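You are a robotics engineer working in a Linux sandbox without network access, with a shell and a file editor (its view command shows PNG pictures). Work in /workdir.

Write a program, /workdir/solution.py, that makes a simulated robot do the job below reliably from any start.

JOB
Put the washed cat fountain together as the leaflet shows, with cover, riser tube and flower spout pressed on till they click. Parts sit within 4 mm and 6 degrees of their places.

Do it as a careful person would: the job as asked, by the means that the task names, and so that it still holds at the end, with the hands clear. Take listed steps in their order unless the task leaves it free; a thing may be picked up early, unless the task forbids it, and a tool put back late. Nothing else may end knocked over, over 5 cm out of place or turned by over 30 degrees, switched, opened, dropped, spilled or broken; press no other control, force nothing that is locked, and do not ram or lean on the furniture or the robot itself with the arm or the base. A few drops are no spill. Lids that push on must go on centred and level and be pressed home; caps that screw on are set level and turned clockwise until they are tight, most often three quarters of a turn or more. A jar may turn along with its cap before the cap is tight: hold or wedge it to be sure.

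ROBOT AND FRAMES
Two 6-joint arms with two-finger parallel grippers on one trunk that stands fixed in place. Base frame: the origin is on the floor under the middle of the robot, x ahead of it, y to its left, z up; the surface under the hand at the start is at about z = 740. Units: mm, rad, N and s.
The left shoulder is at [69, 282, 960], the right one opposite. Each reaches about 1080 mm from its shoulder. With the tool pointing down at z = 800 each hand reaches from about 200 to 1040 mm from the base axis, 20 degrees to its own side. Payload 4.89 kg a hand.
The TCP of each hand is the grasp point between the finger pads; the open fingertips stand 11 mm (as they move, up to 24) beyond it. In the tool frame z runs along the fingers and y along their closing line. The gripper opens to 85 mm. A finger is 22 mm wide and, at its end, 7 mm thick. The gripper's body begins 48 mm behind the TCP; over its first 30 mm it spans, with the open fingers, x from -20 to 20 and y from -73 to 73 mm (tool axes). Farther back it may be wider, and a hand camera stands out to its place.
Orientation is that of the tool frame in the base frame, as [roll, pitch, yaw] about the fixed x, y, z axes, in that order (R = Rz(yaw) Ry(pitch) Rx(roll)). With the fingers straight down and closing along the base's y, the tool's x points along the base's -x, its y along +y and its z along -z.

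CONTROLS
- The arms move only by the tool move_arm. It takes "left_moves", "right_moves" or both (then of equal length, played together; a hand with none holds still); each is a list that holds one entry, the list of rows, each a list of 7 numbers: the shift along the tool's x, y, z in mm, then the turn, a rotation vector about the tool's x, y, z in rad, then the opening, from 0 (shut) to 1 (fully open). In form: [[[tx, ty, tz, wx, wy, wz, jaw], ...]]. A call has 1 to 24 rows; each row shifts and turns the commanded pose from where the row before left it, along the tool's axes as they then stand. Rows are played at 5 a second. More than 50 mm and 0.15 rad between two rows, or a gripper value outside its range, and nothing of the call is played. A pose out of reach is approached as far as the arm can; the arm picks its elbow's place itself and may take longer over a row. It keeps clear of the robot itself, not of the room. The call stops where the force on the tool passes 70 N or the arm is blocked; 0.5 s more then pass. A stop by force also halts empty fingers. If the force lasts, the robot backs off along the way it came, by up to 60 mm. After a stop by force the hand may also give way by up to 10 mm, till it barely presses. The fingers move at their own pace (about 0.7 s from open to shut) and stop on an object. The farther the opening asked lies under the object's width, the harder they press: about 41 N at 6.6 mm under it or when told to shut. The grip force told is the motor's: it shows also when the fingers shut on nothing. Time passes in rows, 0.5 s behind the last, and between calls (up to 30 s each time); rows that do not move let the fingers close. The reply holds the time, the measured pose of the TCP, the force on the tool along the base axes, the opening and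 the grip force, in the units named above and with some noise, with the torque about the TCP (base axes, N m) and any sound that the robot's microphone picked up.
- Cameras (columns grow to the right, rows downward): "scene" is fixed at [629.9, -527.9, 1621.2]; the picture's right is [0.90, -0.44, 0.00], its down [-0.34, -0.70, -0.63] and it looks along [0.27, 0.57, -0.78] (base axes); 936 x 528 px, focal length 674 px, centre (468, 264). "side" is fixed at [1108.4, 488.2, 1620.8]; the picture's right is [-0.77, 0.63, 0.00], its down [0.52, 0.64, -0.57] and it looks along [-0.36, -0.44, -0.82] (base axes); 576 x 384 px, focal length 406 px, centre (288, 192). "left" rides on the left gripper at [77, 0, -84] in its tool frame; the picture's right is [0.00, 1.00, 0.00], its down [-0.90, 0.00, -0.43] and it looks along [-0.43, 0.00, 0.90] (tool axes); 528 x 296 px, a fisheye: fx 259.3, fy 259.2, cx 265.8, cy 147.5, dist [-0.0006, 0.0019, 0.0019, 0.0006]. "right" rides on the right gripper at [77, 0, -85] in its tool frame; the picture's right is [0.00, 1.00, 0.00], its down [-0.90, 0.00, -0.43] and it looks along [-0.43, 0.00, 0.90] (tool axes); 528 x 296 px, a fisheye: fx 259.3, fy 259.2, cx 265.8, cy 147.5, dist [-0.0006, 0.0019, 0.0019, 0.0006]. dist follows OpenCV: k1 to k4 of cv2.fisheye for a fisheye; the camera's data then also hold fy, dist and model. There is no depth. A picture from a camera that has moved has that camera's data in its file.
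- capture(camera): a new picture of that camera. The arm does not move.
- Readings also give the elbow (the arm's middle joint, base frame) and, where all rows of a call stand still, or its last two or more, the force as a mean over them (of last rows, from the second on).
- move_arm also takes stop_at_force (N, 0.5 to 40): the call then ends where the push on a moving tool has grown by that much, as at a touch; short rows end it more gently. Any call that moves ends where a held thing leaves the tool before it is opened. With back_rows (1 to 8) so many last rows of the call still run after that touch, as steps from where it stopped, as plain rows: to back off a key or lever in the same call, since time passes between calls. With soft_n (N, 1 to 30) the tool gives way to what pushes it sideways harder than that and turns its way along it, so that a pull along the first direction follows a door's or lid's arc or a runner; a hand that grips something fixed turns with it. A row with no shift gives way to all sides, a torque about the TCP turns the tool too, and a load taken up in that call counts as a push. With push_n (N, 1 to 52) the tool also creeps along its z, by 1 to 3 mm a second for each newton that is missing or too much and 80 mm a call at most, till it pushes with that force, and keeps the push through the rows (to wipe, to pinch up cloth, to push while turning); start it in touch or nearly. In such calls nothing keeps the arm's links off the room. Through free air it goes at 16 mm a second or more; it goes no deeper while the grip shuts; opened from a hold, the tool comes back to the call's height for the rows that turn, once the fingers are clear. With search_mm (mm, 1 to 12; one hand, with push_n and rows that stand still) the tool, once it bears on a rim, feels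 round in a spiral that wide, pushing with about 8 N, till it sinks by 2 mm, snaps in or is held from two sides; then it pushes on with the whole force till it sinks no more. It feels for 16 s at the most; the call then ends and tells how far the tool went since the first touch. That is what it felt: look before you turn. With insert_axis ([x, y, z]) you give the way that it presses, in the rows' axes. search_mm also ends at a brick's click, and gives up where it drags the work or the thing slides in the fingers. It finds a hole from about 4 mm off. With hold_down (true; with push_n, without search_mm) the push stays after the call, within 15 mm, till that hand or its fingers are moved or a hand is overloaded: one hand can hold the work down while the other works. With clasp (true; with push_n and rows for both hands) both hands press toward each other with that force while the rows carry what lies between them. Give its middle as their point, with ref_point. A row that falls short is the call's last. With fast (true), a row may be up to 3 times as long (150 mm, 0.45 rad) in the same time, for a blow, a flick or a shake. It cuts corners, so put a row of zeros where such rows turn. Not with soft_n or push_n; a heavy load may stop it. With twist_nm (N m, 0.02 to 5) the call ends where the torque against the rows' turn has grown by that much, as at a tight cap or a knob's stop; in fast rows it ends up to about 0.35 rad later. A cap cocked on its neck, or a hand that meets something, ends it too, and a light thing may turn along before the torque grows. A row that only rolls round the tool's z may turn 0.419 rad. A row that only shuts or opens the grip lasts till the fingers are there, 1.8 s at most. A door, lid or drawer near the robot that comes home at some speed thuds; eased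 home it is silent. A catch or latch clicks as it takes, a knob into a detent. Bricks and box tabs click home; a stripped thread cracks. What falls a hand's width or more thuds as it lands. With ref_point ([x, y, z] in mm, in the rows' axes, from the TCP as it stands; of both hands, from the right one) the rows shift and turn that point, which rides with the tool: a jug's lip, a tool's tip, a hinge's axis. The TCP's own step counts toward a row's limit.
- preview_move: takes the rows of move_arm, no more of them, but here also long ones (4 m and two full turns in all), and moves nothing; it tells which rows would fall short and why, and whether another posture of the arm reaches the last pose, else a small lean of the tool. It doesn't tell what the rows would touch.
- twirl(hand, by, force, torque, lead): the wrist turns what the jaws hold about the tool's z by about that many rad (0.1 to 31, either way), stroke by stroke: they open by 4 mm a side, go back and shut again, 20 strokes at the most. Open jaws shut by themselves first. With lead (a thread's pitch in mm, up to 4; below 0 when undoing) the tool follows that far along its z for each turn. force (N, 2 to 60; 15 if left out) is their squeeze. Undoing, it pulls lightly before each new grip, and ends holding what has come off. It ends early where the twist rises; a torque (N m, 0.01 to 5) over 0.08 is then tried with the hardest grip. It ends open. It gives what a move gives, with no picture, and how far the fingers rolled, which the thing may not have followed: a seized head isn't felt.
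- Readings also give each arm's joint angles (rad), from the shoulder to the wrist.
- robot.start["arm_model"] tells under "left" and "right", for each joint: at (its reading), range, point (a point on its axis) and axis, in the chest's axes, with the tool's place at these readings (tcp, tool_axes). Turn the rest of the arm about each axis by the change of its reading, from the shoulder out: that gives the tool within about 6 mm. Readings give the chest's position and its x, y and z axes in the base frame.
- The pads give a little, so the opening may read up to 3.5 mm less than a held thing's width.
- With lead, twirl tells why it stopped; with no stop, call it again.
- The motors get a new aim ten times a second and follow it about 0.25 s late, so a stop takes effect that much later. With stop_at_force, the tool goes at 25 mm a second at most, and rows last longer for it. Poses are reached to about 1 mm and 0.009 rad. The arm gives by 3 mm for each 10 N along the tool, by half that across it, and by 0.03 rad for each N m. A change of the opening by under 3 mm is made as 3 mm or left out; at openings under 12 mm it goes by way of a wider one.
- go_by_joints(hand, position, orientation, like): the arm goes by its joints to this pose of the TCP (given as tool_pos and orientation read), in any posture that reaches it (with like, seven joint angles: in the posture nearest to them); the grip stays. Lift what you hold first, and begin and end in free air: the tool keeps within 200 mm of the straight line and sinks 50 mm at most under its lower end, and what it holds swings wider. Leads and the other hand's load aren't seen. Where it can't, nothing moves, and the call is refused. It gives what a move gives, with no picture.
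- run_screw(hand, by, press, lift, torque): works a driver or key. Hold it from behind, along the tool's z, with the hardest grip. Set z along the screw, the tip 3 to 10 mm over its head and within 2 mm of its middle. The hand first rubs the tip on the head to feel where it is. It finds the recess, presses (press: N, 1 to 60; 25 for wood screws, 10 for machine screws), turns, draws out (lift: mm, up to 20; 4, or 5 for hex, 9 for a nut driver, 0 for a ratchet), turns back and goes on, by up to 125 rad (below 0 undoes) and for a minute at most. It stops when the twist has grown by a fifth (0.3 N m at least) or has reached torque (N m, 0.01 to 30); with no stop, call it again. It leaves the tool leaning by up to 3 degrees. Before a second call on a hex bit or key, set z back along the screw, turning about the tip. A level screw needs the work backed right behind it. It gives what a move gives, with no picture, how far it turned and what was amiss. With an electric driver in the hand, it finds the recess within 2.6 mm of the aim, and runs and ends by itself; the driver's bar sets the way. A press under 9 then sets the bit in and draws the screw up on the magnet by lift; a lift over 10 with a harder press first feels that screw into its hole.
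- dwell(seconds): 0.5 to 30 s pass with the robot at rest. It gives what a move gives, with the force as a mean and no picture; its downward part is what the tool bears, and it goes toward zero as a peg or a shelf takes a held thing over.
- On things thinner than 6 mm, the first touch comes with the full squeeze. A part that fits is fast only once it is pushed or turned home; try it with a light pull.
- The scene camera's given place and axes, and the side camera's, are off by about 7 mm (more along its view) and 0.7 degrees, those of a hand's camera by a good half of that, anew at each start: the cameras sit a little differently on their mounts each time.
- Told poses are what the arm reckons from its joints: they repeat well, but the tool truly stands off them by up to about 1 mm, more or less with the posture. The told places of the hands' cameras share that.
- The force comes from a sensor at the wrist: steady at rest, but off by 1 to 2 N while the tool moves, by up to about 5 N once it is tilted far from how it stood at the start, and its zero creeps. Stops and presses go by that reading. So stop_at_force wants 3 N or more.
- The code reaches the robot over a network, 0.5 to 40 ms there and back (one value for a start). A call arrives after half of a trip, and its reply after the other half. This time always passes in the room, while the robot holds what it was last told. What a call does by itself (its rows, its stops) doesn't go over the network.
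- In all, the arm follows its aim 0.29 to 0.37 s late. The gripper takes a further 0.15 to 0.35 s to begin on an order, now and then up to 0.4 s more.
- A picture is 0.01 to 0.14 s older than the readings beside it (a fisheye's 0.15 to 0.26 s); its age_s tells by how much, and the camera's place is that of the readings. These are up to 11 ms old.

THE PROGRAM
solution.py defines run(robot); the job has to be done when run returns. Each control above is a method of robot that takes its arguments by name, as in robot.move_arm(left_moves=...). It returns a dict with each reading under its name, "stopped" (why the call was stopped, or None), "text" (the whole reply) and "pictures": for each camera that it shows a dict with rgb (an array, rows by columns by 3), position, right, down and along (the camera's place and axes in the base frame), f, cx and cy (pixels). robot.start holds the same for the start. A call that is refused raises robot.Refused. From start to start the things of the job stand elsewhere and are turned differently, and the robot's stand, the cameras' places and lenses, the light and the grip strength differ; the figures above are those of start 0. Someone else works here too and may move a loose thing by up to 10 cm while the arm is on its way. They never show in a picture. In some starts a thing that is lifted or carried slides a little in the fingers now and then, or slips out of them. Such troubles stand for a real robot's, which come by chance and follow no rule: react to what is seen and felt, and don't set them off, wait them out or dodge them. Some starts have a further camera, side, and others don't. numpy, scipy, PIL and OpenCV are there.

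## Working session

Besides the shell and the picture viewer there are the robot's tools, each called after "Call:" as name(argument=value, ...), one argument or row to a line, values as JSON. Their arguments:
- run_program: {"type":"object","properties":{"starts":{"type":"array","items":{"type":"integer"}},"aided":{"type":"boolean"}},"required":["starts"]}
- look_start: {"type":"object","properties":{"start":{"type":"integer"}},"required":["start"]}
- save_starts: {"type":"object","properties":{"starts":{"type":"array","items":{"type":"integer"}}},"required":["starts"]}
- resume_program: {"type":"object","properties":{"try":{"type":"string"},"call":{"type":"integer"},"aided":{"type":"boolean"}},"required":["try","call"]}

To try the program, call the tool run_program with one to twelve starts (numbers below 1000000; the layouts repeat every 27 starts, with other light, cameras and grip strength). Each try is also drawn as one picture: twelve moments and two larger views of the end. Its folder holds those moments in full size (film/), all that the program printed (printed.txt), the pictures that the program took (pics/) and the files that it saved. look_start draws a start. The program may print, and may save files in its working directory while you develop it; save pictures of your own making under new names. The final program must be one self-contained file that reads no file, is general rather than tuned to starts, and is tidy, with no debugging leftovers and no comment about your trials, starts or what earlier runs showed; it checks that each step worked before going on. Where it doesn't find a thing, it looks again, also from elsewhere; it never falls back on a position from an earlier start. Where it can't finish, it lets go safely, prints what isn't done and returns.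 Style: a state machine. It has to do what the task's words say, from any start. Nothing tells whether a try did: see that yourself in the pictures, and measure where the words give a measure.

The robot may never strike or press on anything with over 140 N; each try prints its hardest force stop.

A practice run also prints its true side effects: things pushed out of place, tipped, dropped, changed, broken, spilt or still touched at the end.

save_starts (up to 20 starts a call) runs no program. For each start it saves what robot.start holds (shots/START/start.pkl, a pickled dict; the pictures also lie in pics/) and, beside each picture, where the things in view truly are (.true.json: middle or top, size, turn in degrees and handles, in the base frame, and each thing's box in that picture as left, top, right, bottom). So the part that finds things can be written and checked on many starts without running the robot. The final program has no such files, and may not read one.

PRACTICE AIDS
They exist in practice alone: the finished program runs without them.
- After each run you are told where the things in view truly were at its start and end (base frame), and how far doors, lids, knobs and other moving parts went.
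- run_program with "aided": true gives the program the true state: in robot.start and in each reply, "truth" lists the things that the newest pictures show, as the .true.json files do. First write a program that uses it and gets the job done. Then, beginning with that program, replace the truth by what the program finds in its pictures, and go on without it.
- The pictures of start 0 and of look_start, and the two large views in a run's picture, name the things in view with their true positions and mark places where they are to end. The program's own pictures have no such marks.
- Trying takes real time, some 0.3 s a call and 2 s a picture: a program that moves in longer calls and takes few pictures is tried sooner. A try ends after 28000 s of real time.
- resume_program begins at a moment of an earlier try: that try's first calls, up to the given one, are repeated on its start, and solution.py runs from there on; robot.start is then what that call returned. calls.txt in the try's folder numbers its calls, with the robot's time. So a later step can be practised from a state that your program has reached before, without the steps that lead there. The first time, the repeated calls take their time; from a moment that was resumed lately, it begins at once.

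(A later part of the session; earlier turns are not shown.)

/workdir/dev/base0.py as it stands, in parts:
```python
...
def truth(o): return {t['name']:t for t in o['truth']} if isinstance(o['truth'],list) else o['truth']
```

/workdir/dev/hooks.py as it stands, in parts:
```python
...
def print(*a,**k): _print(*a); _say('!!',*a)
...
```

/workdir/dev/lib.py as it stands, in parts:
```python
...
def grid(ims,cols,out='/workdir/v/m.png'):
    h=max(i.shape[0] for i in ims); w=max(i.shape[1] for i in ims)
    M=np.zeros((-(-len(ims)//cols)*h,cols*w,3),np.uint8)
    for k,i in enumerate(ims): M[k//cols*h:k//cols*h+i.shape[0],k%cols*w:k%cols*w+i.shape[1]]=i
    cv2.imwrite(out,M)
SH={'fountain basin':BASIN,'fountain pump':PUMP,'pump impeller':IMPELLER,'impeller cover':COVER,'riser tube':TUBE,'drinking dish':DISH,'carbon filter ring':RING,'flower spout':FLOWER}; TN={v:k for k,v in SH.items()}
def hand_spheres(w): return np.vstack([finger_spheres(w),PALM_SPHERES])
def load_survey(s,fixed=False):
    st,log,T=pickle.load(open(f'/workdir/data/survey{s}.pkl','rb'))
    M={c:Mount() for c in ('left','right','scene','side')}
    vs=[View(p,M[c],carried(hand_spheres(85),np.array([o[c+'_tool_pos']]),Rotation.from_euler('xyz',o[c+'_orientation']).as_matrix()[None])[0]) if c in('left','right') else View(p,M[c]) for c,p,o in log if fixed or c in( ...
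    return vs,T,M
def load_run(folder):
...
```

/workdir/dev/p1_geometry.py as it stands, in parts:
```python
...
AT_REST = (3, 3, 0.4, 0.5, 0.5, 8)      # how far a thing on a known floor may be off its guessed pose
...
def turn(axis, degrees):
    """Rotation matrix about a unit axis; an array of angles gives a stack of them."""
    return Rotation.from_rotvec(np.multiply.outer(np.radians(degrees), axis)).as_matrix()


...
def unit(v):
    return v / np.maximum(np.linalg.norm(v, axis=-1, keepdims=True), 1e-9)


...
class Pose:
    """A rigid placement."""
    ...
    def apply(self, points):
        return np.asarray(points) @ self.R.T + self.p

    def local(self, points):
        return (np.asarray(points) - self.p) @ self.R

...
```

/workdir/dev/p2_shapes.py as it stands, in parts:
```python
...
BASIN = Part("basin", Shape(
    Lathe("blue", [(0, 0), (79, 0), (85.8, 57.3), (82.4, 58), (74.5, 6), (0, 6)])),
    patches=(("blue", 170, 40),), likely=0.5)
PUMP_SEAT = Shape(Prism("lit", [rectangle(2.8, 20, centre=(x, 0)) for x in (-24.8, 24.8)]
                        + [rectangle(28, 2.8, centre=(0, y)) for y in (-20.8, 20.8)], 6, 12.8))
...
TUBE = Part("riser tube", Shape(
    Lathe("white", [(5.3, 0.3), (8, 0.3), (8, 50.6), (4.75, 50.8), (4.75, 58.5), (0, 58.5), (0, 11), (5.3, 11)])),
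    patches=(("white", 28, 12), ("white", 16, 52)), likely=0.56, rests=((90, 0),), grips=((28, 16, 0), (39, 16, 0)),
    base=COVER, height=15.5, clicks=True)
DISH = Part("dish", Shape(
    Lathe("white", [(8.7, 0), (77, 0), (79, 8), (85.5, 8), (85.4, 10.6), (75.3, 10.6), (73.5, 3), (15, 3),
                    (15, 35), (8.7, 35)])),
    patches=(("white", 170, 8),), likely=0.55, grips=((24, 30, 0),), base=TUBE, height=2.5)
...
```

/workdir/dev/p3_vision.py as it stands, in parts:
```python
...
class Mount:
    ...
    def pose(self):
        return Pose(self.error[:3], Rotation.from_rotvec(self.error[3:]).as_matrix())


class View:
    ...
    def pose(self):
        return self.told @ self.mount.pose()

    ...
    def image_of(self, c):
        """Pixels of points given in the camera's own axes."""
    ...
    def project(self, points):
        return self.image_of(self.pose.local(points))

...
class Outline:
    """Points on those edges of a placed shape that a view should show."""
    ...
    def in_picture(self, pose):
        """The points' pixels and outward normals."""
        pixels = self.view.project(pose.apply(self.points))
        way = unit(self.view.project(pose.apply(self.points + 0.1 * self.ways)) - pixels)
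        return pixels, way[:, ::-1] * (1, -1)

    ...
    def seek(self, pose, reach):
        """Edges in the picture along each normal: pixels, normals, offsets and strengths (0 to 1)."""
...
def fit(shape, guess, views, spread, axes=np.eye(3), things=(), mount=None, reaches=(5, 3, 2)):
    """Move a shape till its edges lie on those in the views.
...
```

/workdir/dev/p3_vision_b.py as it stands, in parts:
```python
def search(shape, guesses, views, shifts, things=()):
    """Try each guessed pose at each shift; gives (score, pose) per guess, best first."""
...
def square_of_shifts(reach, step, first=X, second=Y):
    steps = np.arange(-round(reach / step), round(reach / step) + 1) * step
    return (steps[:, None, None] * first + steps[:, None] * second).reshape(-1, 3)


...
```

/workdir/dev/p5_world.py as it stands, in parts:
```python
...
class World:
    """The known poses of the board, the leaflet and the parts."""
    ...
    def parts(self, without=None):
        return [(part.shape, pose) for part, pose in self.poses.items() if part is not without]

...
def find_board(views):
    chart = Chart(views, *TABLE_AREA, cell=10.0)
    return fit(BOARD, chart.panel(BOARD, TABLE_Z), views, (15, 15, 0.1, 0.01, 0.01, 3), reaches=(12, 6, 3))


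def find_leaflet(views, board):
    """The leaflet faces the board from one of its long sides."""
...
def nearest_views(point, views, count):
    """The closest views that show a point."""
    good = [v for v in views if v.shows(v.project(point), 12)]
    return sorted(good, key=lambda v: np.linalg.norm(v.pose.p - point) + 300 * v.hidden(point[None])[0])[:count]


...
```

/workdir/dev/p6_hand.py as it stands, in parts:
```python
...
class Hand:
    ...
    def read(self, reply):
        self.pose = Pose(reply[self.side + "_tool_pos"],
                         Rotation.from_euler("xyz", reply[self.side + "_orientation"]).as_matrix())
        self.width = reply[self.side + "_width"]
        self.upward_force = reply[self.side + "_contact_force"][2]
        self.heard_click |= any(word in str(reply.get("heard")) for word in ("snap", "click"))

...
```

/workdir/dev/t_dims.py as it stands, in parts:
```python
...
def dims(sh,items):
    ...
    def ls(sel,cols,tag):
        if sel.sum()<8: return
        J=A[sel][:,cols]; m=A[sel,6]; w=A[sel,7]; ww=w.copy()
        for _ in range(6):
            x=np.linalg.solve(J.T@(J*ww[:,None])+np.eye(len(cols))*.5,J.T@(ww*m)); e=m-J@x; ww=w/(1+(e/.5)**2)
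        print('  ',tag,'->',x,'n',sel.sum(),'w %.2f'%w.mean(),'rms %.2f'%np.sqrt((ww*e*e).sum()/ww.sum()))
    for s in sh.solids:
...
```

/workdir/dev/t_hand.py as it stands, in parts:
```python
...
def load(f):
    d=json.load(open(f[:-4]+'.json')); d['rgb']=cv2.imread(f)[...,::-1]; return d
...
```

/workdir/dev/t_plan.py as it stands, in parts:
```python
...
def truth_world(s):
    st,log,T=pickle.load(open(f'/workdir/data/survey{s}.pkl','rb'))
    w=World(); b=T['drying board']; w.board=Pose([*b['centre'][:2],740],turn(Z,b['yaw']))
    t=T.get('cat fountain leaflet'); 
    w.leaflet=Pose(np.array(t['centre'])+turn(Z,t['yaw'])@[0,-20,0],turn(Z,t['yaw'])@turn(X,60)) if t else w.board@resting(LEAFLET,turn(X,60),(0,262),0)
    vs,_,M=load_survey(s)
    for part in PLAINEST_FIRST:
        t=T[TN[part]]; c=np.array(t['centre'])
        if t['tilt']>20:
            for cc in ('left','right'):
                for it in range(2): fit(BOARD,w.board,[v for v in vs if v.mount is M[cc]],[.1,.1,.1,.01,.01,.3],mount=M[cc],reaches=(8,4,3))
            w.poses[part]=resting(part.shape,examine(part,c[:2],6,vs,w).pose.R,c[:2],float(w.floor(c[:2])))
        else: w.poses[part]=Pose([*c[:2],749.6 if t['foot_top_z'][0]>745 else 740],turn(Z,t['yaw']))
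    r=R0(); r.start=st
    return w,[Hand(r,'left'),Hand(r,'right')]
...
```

```bash
cd /workdir && cat > dev/lg.sh <<'EOF'
#!/bin/bash
# lg.sh run_start 'from regex' n [width] : log lines without plain moves
sed -n "/$2/,\$p" /workdir/runs/$1/log.txt | grep -v '^      move t=[0-9.]* [0-9]* {} .*\[\]$' | head -$3 | cut -c1-${4:-170}
EOF
chmod +x dev/lg.sh; dev/lg.sh 015_start2 '^CHOOSE .dish' 12; echo; dev/lg.sh 015_start3 '^CHOOSE .dish' 42; echo; dev/lg.sh 015_start1 '^SURVEY' 8; dev/lg.sh 015_start6 '^SURVEY' 8;  echo; dev/lg.sh 015_start4 '^CHOOSE .riser' 22
```

```text
CHOOSE [dish] t=269 real 393 left [742.4 -84.7 923.7 -14.9  -0.2]
    plan right grasp [24.  30.   0.   0.   7.5] pick [ 883.3 -299.5  789.9    2.1    0.1] cost 0.0 
APPROACH [dish] t=269 real 394 left [742.4 -84.7 923.7 -14.9  -0.2]
    examine [36] dish 0.89 seen 0.93 at [ 884.4 -298.8  749.7] tilt 0.1 yaw 8 ERR [ 0.4 -0.7  0.2] tilt 0
      move t=281.6 13 {'stop_at_force': 5.0} p [ 884.8 -298.6  811.2] F [-0.2  0.5  1.4] w 42.9 []
    examine [37] dish 0.35 seen 0.87 at [ 885.3 -298.4  749.7] tilt 0.3 yaw -9 ERR [ 1.3 -0.4  0. ] tilt 0
    LOSE dish
FIND [dish] t=284 real 411 right [ 884.5 -298.6  868.4    2.5   -0.1]
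    examine [37] dish 0.06 seen 0.89 at [ 874.2 -294.3  749.6] tilt 0.1 yaw -2 ERR [-9.8  3.7  0. ] tilt 0
    examine [37] dish 0.15 seen 0.47 at [ 967.2 -319.6  749.6] tilt 0.1 yaw -0 ERR [ 83.2 -21.7   0. ] tilt 0
    examine [37] dish 0.05 seen 0.74 at [ 879.9 -182.7  749.6] tilt 0.2 yaw -0 ERR [ -4.1 115.3   0. ] tilt 0
    examine [37] dish 0.02 seen 0.87 at [ 875.5 -388.1  749.7] tilt 0.3 yaw -0 ERR [ -8.5 -90.1   0. ] tilt 0

CHOOSE [dish] t=266 real 407 left [788.7  -4.3 922.5 -30.    0. ]
    plan right grasp [24.  30.   0.   0.   7.5] pick [ 773.7 -231.   790.    -1.3   -0. ] cost 0.0 
APPROACH [dish] t=266 real 410 left [788.7  -4.3 922.5 -30.    0. ]
    examine [38] dish 0.98 seen 0.94 at [ 773.1 -232.5  749.6] tilt 0.3 yaw -1 ERR [ 0.  -0.5 -0. ] tilt 0
      move t=279.6 14 {'stop_at_force': 5.0} p [ 773.3 -232.4  811.4] F [ 0.3  0.3 -0.4] w 42.8 []
    examine [39] dish 0.10 seen 0.88 at [ 763.6 -232.9  749.6] tilt 0.1 yaw 1 ERR [-70.4  29.1   0.1] tilt 0
    LOSE dish
FIND [dish] t=282 real 426 right [ 772.8 -232.3  868.4   -1.3    0.3]
    examine [39] dish 0.09 seen 0.72 at [ 805.3 -271.6  749.6] tilt 0.2 yaw -0 ERR [-28.7  -9.6  -0. ] tilt 0
    examine [39] dish 0.08 seen 0.34 at [ 875.5 -208.9  749.6] tilt 0.0 yaw -0 ERR [41.5 53.1  0.1] tilt 0
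    examine [39] dish 0.05 seen 0.84 at [ 743.6 -310.7  749.7] tilt 0.3 yaw -0 ERR [-90.4 -48.7   0.1] tilt 0
    examine [39] dish 0.15 seen 0.71 at [ 710.9 -160.5  749.6] tilt 0.1 yaw 0 ERR [-123.1  101.5    0. ] tilt 0
    examine [39, 40] dish 0.89 seen 0.76 at [ 834.1 -262.6  749.8] tilt 0.2 yaw 4 ERR [ 0.1 -0.6  0.2] tilt 0
CHOOSE [dish] t=286 real 433 right [ 748.6 -233.2  947.5   -0.2    0.2]
    plan right grasp [24.  30.   0.   0.   7.5] pick [ 834.  -262.6  789.     3.6    0.2] cost 0.0 
APPROACH [dish] t=286 real 435 right [ 748.6 -233.2  947.5   -0.2    0.2]
    examine [41] dish 0.98 seen 0.93 at [ 834.2 -262.9  749.6] tilt 0.3 yaw -1 ERR [ 0.2 -0.9  0. ] tilt 0
      move t=293.9 13 {'stop_at_force': 5.0} p [ 834.2 -263.3  811.4] F [0.6 0.1 0.3] w 42.8 []
    examine [42] dish 0.99 seen 0.88 at [ 834.5 -262.8  749.6] tilt 0.4 yaw -1 ERR [ 0.5 -0.9 -0. ] tilt 0
GRASP [dish] t=295 real 444 right [ 834.2 -263.3  811.8    3.6    0.1]
      move t=298.5 6 {'stop_at_force': 5.0} p [ 833.6 -262.1  788.9] F [0.3 0.4 0.2] w 42.8 []
    width 30.0
CARRY [dish] t=302 real 453 right [ 833.4 -262.1  869.2    3.6    0.7]
    in hand True shift [ 0.  -0.1  0.2] turn [ 0.1 -0.2 -0. ] ERR [-0.7 -0.7  0.1] tilt 1
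    examine [43, 44] basin 0.89 seen 0.24 at [788.8  -6.3 749.7] tilt 0.2 yaw 1 ERR [ 0.  -1.3 -0.3] tilt 0
    examine [43, 44] riser tube 0.85 seen 0.16 at [788.9  -5.1 796.2] tilt 0.0 yaw 0 ERR [-0.1 -0.1 -1.4] tilt 0
INSERT [dish] t=306 real 461 right [789.1  -4.5 909.7   3.6   0.2]
      move t=311.9 17 {'stop_at_force': 4.0} p [789.4  -4.9 839.2] F [ 0.5  0.4 -0.9] w 30.0 ['stopped in row 17 (right hand): the force on the tool change']
      move t=313.7 6 {'push_n': 12.8} p [789.2  -4.6 838.7] F [-1.9 -1.2 11.1] w 30.0 []
      move t=315.4 5 {'push_n': 1.0} p [789.2  -4.6 838.8] F [0.6 0.  0.6] w 30.0 []
VERIFY [dish] t=318 real 485 right [789.1  -4.8 895.5   3.6   0.2]
    examine [45] basin 0.01 seen 0.51 at [795.2  -8.6 749.7] tilt 0.1 yaw -0 ERR [ 6.1 -3.7 -0.3] tilt 0
    examine [46] basin 0.01 seen 0.45 at [792.6  -9.  749.6] tilt 0.3 yaw -2 ERR [ 3.5 -3.8 -0.4] tilt 0
    examine [47] basin 0.03 seen 0.56 at [793.  -10.1 749.6] tilt 0.1 yaw -2 ERR [ 4.  -5.1 -0.4] tilt 0
!! verify: the dish doesn't sit in its place
RECOVER [dish] t=328 real 497 right [ 787.3   -9.6  900.4 -104.8   -0.2]
    LOSE dish
FIND [dish] t=332 real 500 right [ 787.5  -10.   920.5 -104.8   -0.2]
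    examine [48] dish 0.23 seen 0.49 at [798.1 -48.7 749.6] tilt 0.3 yaw 0 ERR [  8.1 -44.7 -50.1] tilt 0
    examine [48] dish 0.07 seen 0.72 at [837.9   1.5 749.6] tilt 0.1 yaw -0 ERR [ 47.9   5.5 -49.9] tilt 0
    examine [48] dish 0.06 seen 0.59 at [761.6 -23.  749.6] tilt 0.1 yaw 8 ERR [-28.4 -19.  -50. ] tilt 0
    examine [48] dish 0.09 seen 0.59 at [743.5 -95.9 749.6] tilt 0.1 yaw -0 ERR [-46.5 -91.9 -50. ] tilt 0

SURVEY [pump] t=0 real 0 left [ 619.8  371.9 1039.8   -0.    -0. ]
    examine [3, 4, 5] basin 0.82 seen 1.00 at [725.5 -69.7 747.9] tilt 0.1 yaw -8 ERR [-2.6  0.3 -2.1] tilt 0
CALIBRATE [pump] t=22 real 26 right [ 860.1 -290.  1059.8    0.1   10.2]
    mount [-0.8  0.5 -2.4] [-2.9  1.3 -0.1] basin 0.93 seen 1.00 at [727.5 -69.9 747.7] tilt 0.1 yaw -8 ERR [-0.5  0.2 -2.3] tilt 0
    mount [-1.2 -2.9  1.9] [-6.8 -5.   3.6] basin 0.94 seen 1.00 at [727.2 -70.2 747.9] tilt 0.3 yaw -8 ERR [-1.1 -0.2 -2.1] tilt 0
!! calibrate: the pump's seat doesn't show in the basin
RECOVER [pump] t=63 real 74 left [727.4 -70.3 889.2 -75.3  -0. ]
SURVEY [pump] t=69 real 78 left [727.  -70.9 920.5 -74.9  -0.2]
SURVEY [pump] t=0 real 0 left [ 626.2  374.4 1107.1    0.     0. ]
    examine [3, 4, 5] basin 0.57 seen 1.00 at [744.5  31.  750. ] tilt 1.1 yaw 4 ERR [-1.5  0.9  0. ] tilt 0
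    examine [3, 4, 5] basin 0.04 seen 1.00 at [744.5  97.8 749.6] tilt 0.1 yaw -0 ERR [-1.5 68.7 -0.4] tilt 0
    examine [3, 4, 5] basin 0.03 seen 1.00 at [719.1 -25.  740. ] tilt 0.1 yaw 0 ERR [-26.9 -53.9 -10. ] tilt 0
    examine [3, 4, 5] basin 0.00 seen 0.83 at [815.9 135.1 749.6] tilt 0.2 yaw -0 ERR [ 70.  106.3  -0.4] tilt 0
CALIBRATE [pump] t=23 real 29 right [ 859.7 -290.9 1060.7    0.1    9.9]
    mount [-0.5 -1.3  3.2] [-0.7 -2.6  1.5] basin 0.90 seen 1.00 at [745.7  29.9 750. ] tilt 0.3 yaw 4 ERR [-0.5  0.8  0. ] tilt 0
    mount [ 2.4  3.1 -2.1] [2.  2.2 3.7] basin 0.91 seen 0.99 at [745.7  29.  749.9] tilt 0.3 yaw 4 ERR [-0.5  0.2 -0.1] tilt 0

CHOOSE [riser tube] t=252 real 350 left [ 716.  -142.2  874.3  -30.1    0. ]
    plan left grasp [ 28.   16.  180.  -90.    4.5] pick [878.1 120.8 776.9 108.3  -0.1] cost 0.9 REGRASP
APPROACH [riser tube] t=252 real 360 left [ 716.  -142.2  874.3  -30.1    0. ]
    examine [34] riser tube 0.90 seen 1.00 at [868.1 146.6 757.5] tilt 89.9 yaw -70 ERR [-1.8  2.2 -0.4] tilt 90
      move t=271.4 14 {'stop_at_force': 5.0} p [877.2 120.4 797. ] F [ 0.6 -0.1  0.2] w 28.8 []
    examine [35] riser tube 0.88 seen 1.00 at [867.8 147.5 757.3] tilt 89.5 yaw -70 ERR [-2.1  3.2 -0.5] tilt 90
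GRASP [riser tube] t=272 real 380 left [877.2 120.3 797.1 108.3   0.3]
      move t=276.9 5 {'stop_at_force': 5.0} p [876.7 121.3 776.4] F [0.7 0.  0.2] w 28.8 []
    width 15.6
SET_ASIDE [riser tube] t=280 real 387 left [876.8 121.6 857.3 108.8  -0.8]
    in hand True shift [0.4 0.4 0.5] turn [-0.   0.8 -0.3] ERR [-2.   3.  -0.6] tilt 90
      move t=289.7 7 {'stop_at_force': 4.0} p [751.7 164.8 777. ] F [ 1.3  0.1 -0.8] w 15.6 ['stopped in row 7 (left hand): the force on the tool changed ']
CHOOSE [riser tube] t=293 real 405 left [751.9 164.7 826.7 -20.3   1. ]
    plan right grasp [ 28.   16.  180.  -60.    1.5] pick [741.3 168.6 776.8 -20.3  30. ] cost 4.4 
APPROACH [riser tube] t=293 real 408 left [751.9 164.7 826.7 -20.3   1. ]
    examine [37] riser tube 0.93 seen 1.00 at [777.6 154.7 757.8] tilt 90.1 yaw -23 ERR [ 1.6 -1.3 -0.2] tilt 90
      move t=307.5 14 {'stop_at_force': 5.0} p [741.4 168.7 796.3] F [-2.9  0.   0.2] w 28.8 []
    examine [38] riser tube 0.06 seen 0.83 at [758.  155.8 749.2] tilt 0.0 yaw -0 ERR [38.  78.8 20.6] tilt 90
    LOSE riser tube
FIND [riser tube] t=312 real 429 right [740.4 168.4 857.  -20.5  30.4]
    examine [38] riser tube 0.71 seen 1.00 at [ 989.3 -278.2  757.6] tilt 90.0 yaw 96 ERR [ 265.3 -326.4   -0.4] tilt 90
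CHOOSE [riser tube] t=312 real 429 right [740.4 168.4 857.  -20.5  30.4]
```

```bash
cd /workdir && cat > dev/t_a.py <<'EOF'
exec(open('/workdir/dev/lib.py').read())
def full(v,shape,pose,things=()):
    im=v.rgb.astype(np.uint8)[...,::-1].copy()
    o=Outline(shape,pose,v,things); px,n=o.in_picture(pose)
    for p,ct in zip(px,o.contrasts):
        if ct: cv2.circle(im,tuple(int(round(x*8)) for x in p),6,(0,0,255),-1,cv2.LINE_AA,3)
    return im
ims=[]
vs,d=load_run('015_start2'); ims.append(full(vs[37],DISH.shape,Pose((884.4,-298.8,749.7))));ims.append(full(vs[36],DISH.shape,Pose((884.4,-298.8,749.7))))
vs,d=load_run('015_start0'); v=[v for v in vs if v.state=='approach'][-1]; ims.append(full(v,DISH.shape,Pose((898,-222,749.7))))
vs,d=load_run('015_start4'); l=[l for l in d['log'] if l[1]=='riser tube'][-1]; ims.append(full(vs[38],TUBE.shape,Pose(*l[7])))
grid(ims,2)
vs,d=load_run('015_start1')
w=World(); w.board=Pose(*d['board']); w.leaflet=Pose(*d['leaflet'])
for z in (747.9,749.6):
    foot=np.array([727.5,-70.2,z]); views=nearest_views(foot,vs[:14],3); w.poses[BASIN]=Pose(foot)
    r=search(PUMP_SEAT,[Pose(foot,turn(Z,y)) for y in range(0,180,4)],views,square_of_shifts(1.5,.75),w.parts())
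    m=fit(PUMP_SEAT,r[0][1],views,AT_REST,things=w.parts(),reaches=(3,2)); print([v.n for v in views],r[0][0],m.score,m.pose.yaw,m.pose.p)
EOF
python dev/t_a.py
```

```text
[13, 11, 9] 0.5015848344522852 0.526669064805969 81.02898251945403 [727.31 -70.07 748.28]
[13, 11, 9] 0.5030602932716106 0.555844106826384 81.15854046506036 [727.26 -70.28 749.47]
```

View /workdir/v/m.png

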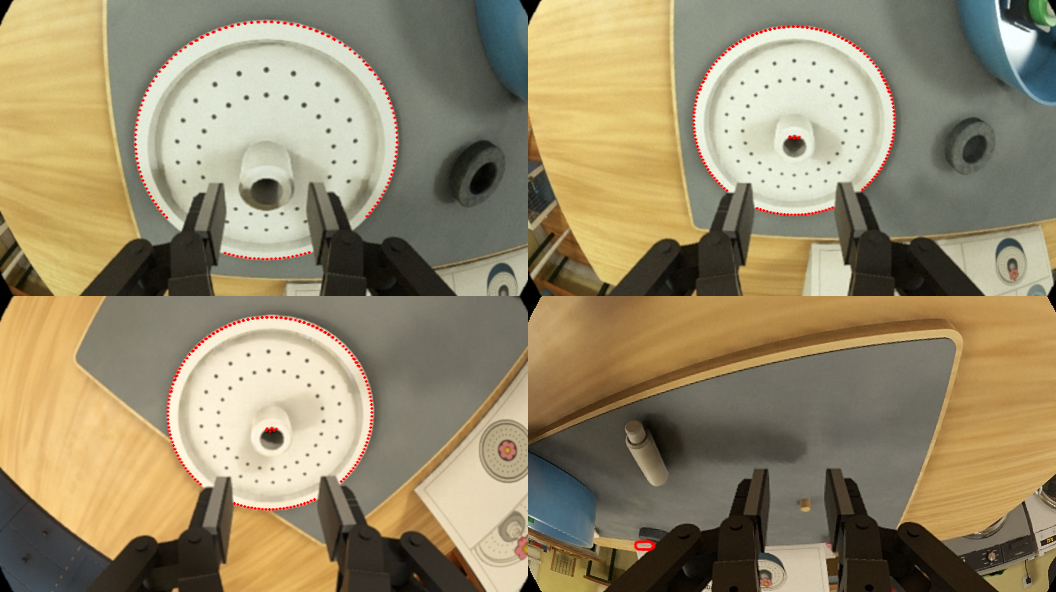

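```bash
cd /workdir && cat > dev/t_a.py <<'EOF'
exec(open('/workdir/dev/lib.py').read())
for r in ('015_start2','015_start0','015_start6','015_start3'):
    vs,d=load_run(r); print(r,{k:(v[:3],np.degrees(v[3:])) for k,v in d['mounts'].items()})
    ls=[l for l in d['log'] if l[1]=='dish' and l[3]==12][:2]
    for l in ls:
        v=vs[l[4][0]]; t=v.truth['drinking dish']['centre']
        m=fit(DISH.shape,Pose((*t[:2],749.6)),[v],(3,3,3,1,1,1))
        print('  ',v.n,'%.2f'%l[6],'free z: %.2f'%m.score,m.pose.p-(*t[:2],749.6),'%.1f'%m.pose.tilt,'cam z',v.pose.p[2].round())
for r in ('015_start1','015_start6','015_start0'):
    vs,d=load_run(r)
    for sel in (vs[:6],vs[:14]):
        b=find_board(sel); l=find_leaflet(sel,b.pose); print(r,len(sel),'%.2f %.2f'%(b.score,l.score),b.pose.p,l.pose.p)
EOF
python dev/t_a.py; grep -h "mount" runs/015_start[0236]/log.txt | cut -c1-150
```

```text
015_start2 {'left': (array([ 0.43,  3.77, -1.08]), array([-0.23,  0.43, -0.12])), 'right': (array([ 0.08, -2.65, -3.81]), array([-0.04,  0.07,  0.11]))}
   36 0.89 free z: 0.99 [-0.26 -0.79  1.48] 0.1 cam z 956.0
   37 0.35 free z: 1.00 [-0.31 -0.78  1.43] 0.3 cam z 898.0
015_start0 {'left': (array([ 1.57,  1.4 , -2.47]), array([-0.21, -0.31,  0.19])), 'right': (array([-5.82, -0.55, -0.39]), array([-0.06,  0.44, -0.08]))}
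   41 0.36 free z: 0.98 [-0.6   1.07  2.65] 0.3 cam z 953.0
   45 0.31 free z: 0.98 [0.35 1.28 3.25] 0.1 cam z 954.0
015_start6 {'left': (array([ 2.07,  3.34, -2.02]), array([0.25, 0.36, 0.1 ])), 'right': (array([-1.13, -2.11,  3.54]), array([-0.22, -0.1 ,  0.06]))}
   54 0.38 free z: 0.99 [-0.08  0.53  2.24] 0.2 cam z 951.0
   58 0.60 free z: 0.98 [0.26 1.16 1.53] 0.2 cam z 949.0
015_start3 {'left': (array([ 2.74,  1.74, -6.86]), array([-0.36,  0.08,  0.06])), 'right': (array([ 1.15, -4.05, -1.9 ]), array([-0.43,  0.74, -0.14]))}
   38 0.98 free z: 0.98 [-0.06 -0.54  0.33] 0.3 cam z 955.0
   39 0.10 free z: 0.83 [-0.48 -0.38  0.91] 0.2 cam z 895.0
015_start1 6 0.15 0.18 [1380.89   19.99  740.  ] [1458.15 -186.24  872.51]
015_start1 14 0.24 0.15 [1386.29    6.59  740.01] [1435.   -296.37  872.51]
015_start6 6 0.83 0.73 [870.28  32.86 740.04] [1130.81   57.33  872.71]
015_start6 14 0.73 0.64 [870.19  33.03 740.24] [1132.09   58.26  873.22]
015_start0 6 0.75 0.72 [859.86  52.22 740.19] [1127.18   56.97  872.85]
015_start0 14 0.65 0.65 [860.3   52.85 740.64] [1129.58   56.96  873.53]
    mount [-5.8 -0.6 -0.4] [-0.6  4.4 -0.8] basin 0.94 seen 0.99 at [736.9  46.8 750.9] tilt 0.2 yaw 9 ERR [-0.2  0.7  0.9] tilt 0
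    mount [ 1.6  1.4 -2.5] [-2.1 -3.1  1.9] basin 0.97 seen 1.00 at [737.1  47.  750.8] tilt 0.1 yaw 9 ERR [0.1 0.8 0.8] tilt 0
    mount [ 0.1 -2.6 -3.8] [-0.4  0.7  1.1] basin 0.94 seen 0.99 at [742.  -85.8 749.4] tilt 0.1 yaw -7 ERR [-0.1 -0.8 -0.6] tilt 0
    mount [ 0.4  3.8 -1.1] [-2.3  4.3 -1.2] basin 0.98 seen 1.00 at [742.1 -85.5 749.6] tilt 0.5 yaw -7 ERR [-0.1 -0.1 -0.4] tilt 0
    mount [ 1.2 -4.1 -1.9] [-4.3  7.4 -1.4] basin 0.96 seen 1.00 at [789.   -5.8 749.2] tilt 0.1 yaw -9 ERR [ 0.8 -0.8 -0.8] tilt 0
    mount [ 2.7  1.7 -6.9] [-3.6  0.8  0.6] basin 0.92 seen 0.99 at [788.3  -5.2 748.9] tilt 0.2 yaw -9 ERR [ 0.2 -0.2 -1.1] tilt 0
    mount [-0.5 -1.3  3.2] [-0.7 -2.6  1.5] basin 0.90 seen 1.00 at [745.7  29.9 750. ] tilt 0.3 yaw 4 ERR [-0.5  0.8  0. ] tilt 0
    mount [ 2.4  3.1 -2.1] [2.  2.2 3.7] basin 0.91 seen 0.99 at [745.7  29.  749.9] tilt 0.3 yaw 4 ERR [-0.5  0.2 -0.1] tilt 0
    mount [-1.1 -2.1  3.5] [-2.2 -1.   0.6] basin 0.88 seen 1.00 at [745.7  29.8 749.9] tilt 0.2 yaw 4 ERR [-0.6  0.7 -0.1] tilt 0
    mount [ 2.1  3.3 -2. ] [2.5 3.6 1. ] basin 0.90 seen 1.00 at [745.6  29.2 749.8] tilt 0.2 yaw 4 ERR [-0.6  0.2 -0.2] tilt 0
```

```bash
cd /workdir && cat > dev/t_a.py <<'EOF'
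exec(open('/workdir/dev/lib.py').read())
from scipy.optimize import least_squares
import collections
sz=collections.defaultdict(set)
for s in range(27):
    st,log,T=pickle.load(open(f'data/survey{s}.pkl','rb'))
    for n in ('fountain basin','drinking dish','carbon filter ring'):
        if n in T: sz[n].add(tuple(T[n]['size']))
print(dict(sz))
# bundle: basin (rim) seen in all views of one camera; unknown mount, focal, basin xy
for r in ('015_start0','015_start6','015_start2','015_start3'):
    vs,d=load_run(r)
    for side in ('left','right'):
        obs=[]
        for v in vs:
            if d['views'][v.n]['side']!=side or v.load: continue
            for part in (BASIN,DISH):
                t=v.truth.get(TN[part])
                if not t or abs(t['foot_top_z'][0]-750)>2: continue
                p=Pose((*t['centre'][:2],749.6))
                if np.linalg.norm(v.pose.p-p.p)>450: continue
                m=fit(part.shape,p,[v],(3,3,3,1,1,1))
                if m.score<.8 or m.seen<.6: continue
                o=Outline(part.shape,m.pose,v); px,nm,off,st=o.seek(m.pose,2); k=st.argmax(1); ok=(st.max(1)>.8)&o.contrasts
                obs.append((v,(part.name,tuple(np.round(np.array(t['centre'][:2])/20))),p,o.points[ok],(px+nm*off[np.arange(len(k)),k][:,None])[ok],nm[ok]))
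        keys=sorted({o[1] for o in obs})
        def res(x,fo):
            M=Pose(x[:3],Rotation.from_rotvec(x[3:6]/200).as_matrix()); out=[]
            for v,key,p,pts,px,nm in obs:
                c=(v.told@M).local(p.apply(pts)+np.r_[x[7+2*keys.index(key):][:2],0])
                q=(v.image_of(c)-v.centre)*(1+fo*x[6]/100)+v.centre
                out.append(np.sum((q-px)*nm,1))
            return np.r_[np.concatenate(out),x[6]*1e-3]
        for fo in (0,1):
            s=least_squares(res,np.zeros(7+2*len(keys)),args=(fo,),loss='soft_l1',f_scale=.5)
            print(r,side,len(obs),'mount',s.x[:3],'focal%% %.2f'%s.x[6],'rms %.2f'%np.sqrt(np.mean(s.fun**2)),'was',d['mounts'][side][:3])
EOF
python dev/t_a.py
```

```text
{'fountain basin': {(172.0, 172.0, 58.0)}, 'drinking dish': {(172.0, 172.0, 35.0)}, 'carbon filter ring': {(58.0, 58.0, 16.0)}}
015_start0 left 17 mount [ 1.27  0.37 -1.18] focal% -0.00 rms 0.67 was [ 1.57  1.4  -2.47]
015_start0 left 17 mount [ 1.3   0.39 -1.32] focal% 0.06 rms 0.68 was [ 1.57  1.4  -2.47]
015_start0 right 58 mount [-5.25 -2.12  2.62] focal% -0.00 rms 0.40 was [-5.82 -0.55 -0.39]
015_start0 right 58 mount [-5.26 -1.7   1.36] focal% 0.49 rms 0.40 was [-5.82 -0.55 -0.39]
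015_start6 left 14 mount [ 2.43  3.08 -1.51] focal% -0.00 rms 0.71 was [ 2.07  3.34 -2.02]
015_start6 left 14 mount [ 2.67  3.39 -2.35] focal% 0.38 rms 0.72 was [ 2.07  3.34 -2.02]
015_start6 right 55 mount [-1.09 -2.4   5.15] focal% -0.00 rms 0.53 was [-1.13 -2.11  3.54]
015_start6 right 55 mount [-1.1  -2.22  4.71] focal% 0.20 rms 0.53 was [-1.13 -2.11  3.54]
015_start2 left 9 mount [ 0.07  3.87 -0.41] focal% -0.00 rms 0.57 was [ 0.43  3.77 -1.08]
015_start2 left 9 mount [0.11 3.39 1.75] focal% -1.06 rms 0.54 was [ 0.43  3.77 -1.08]
015_start2 right 46 mount [-0.53 -3.74 -2.41] focal% 0.00 rms 0.44 was [ 0.08 -2.65 -3.81]
015_start2 right 46 mount [-0.49 -3.4  -3.29] focal% 0.40 rms 0.45 was [ 0.08 -2.65 -3.81]
015_start3 left 17 mount [ 2.75  3.15 -6.68] focal% 0.00 rms 0.59 was [ 2.74  1.74 -6.86]
015_start3 left 17 mount [ 3.21  3.32 -7.91] focal% 0.53 rms 0.58 was [ 2.74  1.74 -6.86]
015_start3 right 16 mount [ 1.26 -3.77 -1.83] focal% -0.00 rms 0.73 was [ 1.15 -4.05 -1.9 ]
015_start3 right 16 mount [ 1.23 -3.91 -1.32] focal% -0.21 rms 0.72 was [ 1.15 -4.05 -1.9 ]
```

```bash
cd /workdir && cat > dev/t_a.py <<'EOF'
exec(open('/workdir/dev/lib.py').read())
vs,d=load_run('015_start2'); v=vs[37]
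g=search(DISH.shape,[Pose((884.4,-298.8,749.6))],[v],square_of_shifts(12,.8))[0]; print(g[0],g[1].p)
for sp in (AT_REST,(3,3,1,.5,.5,8),(3,3,3,1,1,1)):
  for re in ((4,3,2),(5,3,2)):
    m=fit(DISH.shape,g[1],[v],sp,reaches=re); print(sp,re,m.score,m.pose.p,m.pose.tilt)
o=Outline(DISH.shape,g[1],v); print(len(o.points),o.contrasts.sum(),sorted({(round(np.hypot(*p[:2]),1),p[2].round(1),bool(c)) for p,c in zip(o.points,o.contrasts)}))
px,nm,off,st=o.seek(g[1],4); k=st.argmax(1); print(off[np.arange(len(k)),k][o.contrasts][::4], st.max(1)[o.contrasts][::4])
EOF
python dev/t_a.py
```

```text
0.48559018953436806 [ 883.6 -298.8  749.6]
(3, 3, 0.4, 0.5, 0.5, 8) (4, 3, 2) 0.364598913420958 [ 885.44 -298.51  749.65] 0.38567634887682645
(3, 3, 0.4, 0.5, 0.5, 8) (5, 3, 2) 0.3736312961440155 [ 885.35 -298.58  749.6 ] 0.18765234032392628
(3, 3, 1, 0.5, 0.5, 8) (4, 3, 2) 0.4558962802387939 [ 885.08 -298.74  749.73] 0.16693914032090135
(3, 3, 1, 0.5, 0.5, 8) (5, 3, 2) 0.40680485190289795 [ 885.22 -298.67  749.68] 0.2295118903194755
(3, 3, 3, 1, 1, 1) (4, 3, 2) 1.0 [ 883.69 -298.79  751.03] 0.2703794658625096
(3, 3, 3, 1, 1, 1) (5, 3, 2) 1.0 [ 883.69 -298.79  751.03] 0.271328784671872
481 154 [(np.float64(8.7), np.float64(35.0), False), (np.float64(15.0), np.float64(3.0), False), (np.float64(15.0), np.float64(4.8), False), (np.float64(15.0), np.float64(8.3), False), (np.float64(15.0), np.float64(11.9), False), (np.float64(15.0), np.float64(15.4), False), (np.float64(15.0), np.float64(19.0), False), (np.float64(15.0), np.float64(22.6), False), (np.float64(15.0), np.float64(26.1), False), (np.float64(15.0), np.float64(29.7), False), (np.float64(15.0), np.float64(33.2), False), (np.float64(15.0), np.float64(35.0), False), (np.float64(73.5), np.float64(3.0), False), (np.float64(75.3), np.float64(10.6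), False), (np.float64(79.0), np.float64(8.0), False), (np.float64(85.4), np.float64(10.6), True), (np.float64(85.5), np.float64(8.0), True)]
[ 0.71  0.21  0.07  0.03  0.08 -0.08 -0.02  1.47  1.64  1.72  1.21  1.02  1.09  0.93  0.68  0.39  0.22  0.06  0.07 -0.16 -0.03 -0.07 -0.26  0.22 -0.05 -0.
 -0.01 -0.15 -0.06  0.09  0.09  0.64  0.94  1.08  1.23  1.35  1.5   1.63  1.58] [1. 1. 1. 1. 1. 1. 1. 1. 1. 1. 1. 1. 1. 1. 1. 1. 1. 1. 1. 1. 1. 1. 1. 1. 1. 1. 1. 1. 1. 1. 1. 1. 1. 1. 1. 1. 1. 1. 1.]
```

```bash
cd /workdir && cat > dev/t_a.py <<'EOF'
exec(open('/workdir/dev/lib.py').read())
ims=[]
vs,d=load_run('015_start2'); v=vs[37]; p=Pose((883.69,-298.79,751.03))
def crop(v,shape,pose,at,half=45,size=400,draw=True):
    c=v.project(pose.apply(at)); sc=size/2/half; M=np.array([[sc,0,size/2-sc*c[0]],[0,sc,size/2-sc*c[1]]])
    g=cv2.warpAffine(v.rgb,M,(size,size),flags=cv2.INTER_CUBIC); lo,hi=np.percentile(g,[2,99.5])
    im=(255*np.clip((g-lo)/(hi-lo),0,1)**1.5).astype(np.uint8)[...,::-1].copy()
    o=Outline(shape,pose,v); px,n=o.in_picture(pose)
    for q,ct in zip(px*sc+M[:,2],o.contrasts): cv2.circle(im,tuple(int(round(x*8)) for x in q),10,(0,0,255) if ct else (255,128,0),-1,cv2.LINE_AA,3)
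    return im
e=p.local(v.pose.p); u=unit(np.r_[e[:2],0])
ims+=[crop(v,DISH.shape,p,(0,0,25)),crop(v,DISH.shape,p,75*u+8*Z),crop(v,DISH.shape,p,75*np.cross(u,Z)+8*Z)]
v=[v for v in vs if v.state=='carry'][0]; t=v.truth['fountain basin']['centre']; m=fit(BASIN.shape,Pose((*t[:2],749.6)),[v],(3,3,3,1,1,1)); p=m.pose; print(m.score,p.p)
e=p.local(v.pose.p); u=unit(np.r_[e[:2],0])
ims+=[crop(v,BASIN.shape,p,w*80+45*Z,half=55) for w in (u,np.cross(u,Z),-np.cross(u,Z))]
grid(ims,3)
EOF
python dev/t_a.py
```

```text
0.9727439494348908 [742.63 -86.25 750.34]
```

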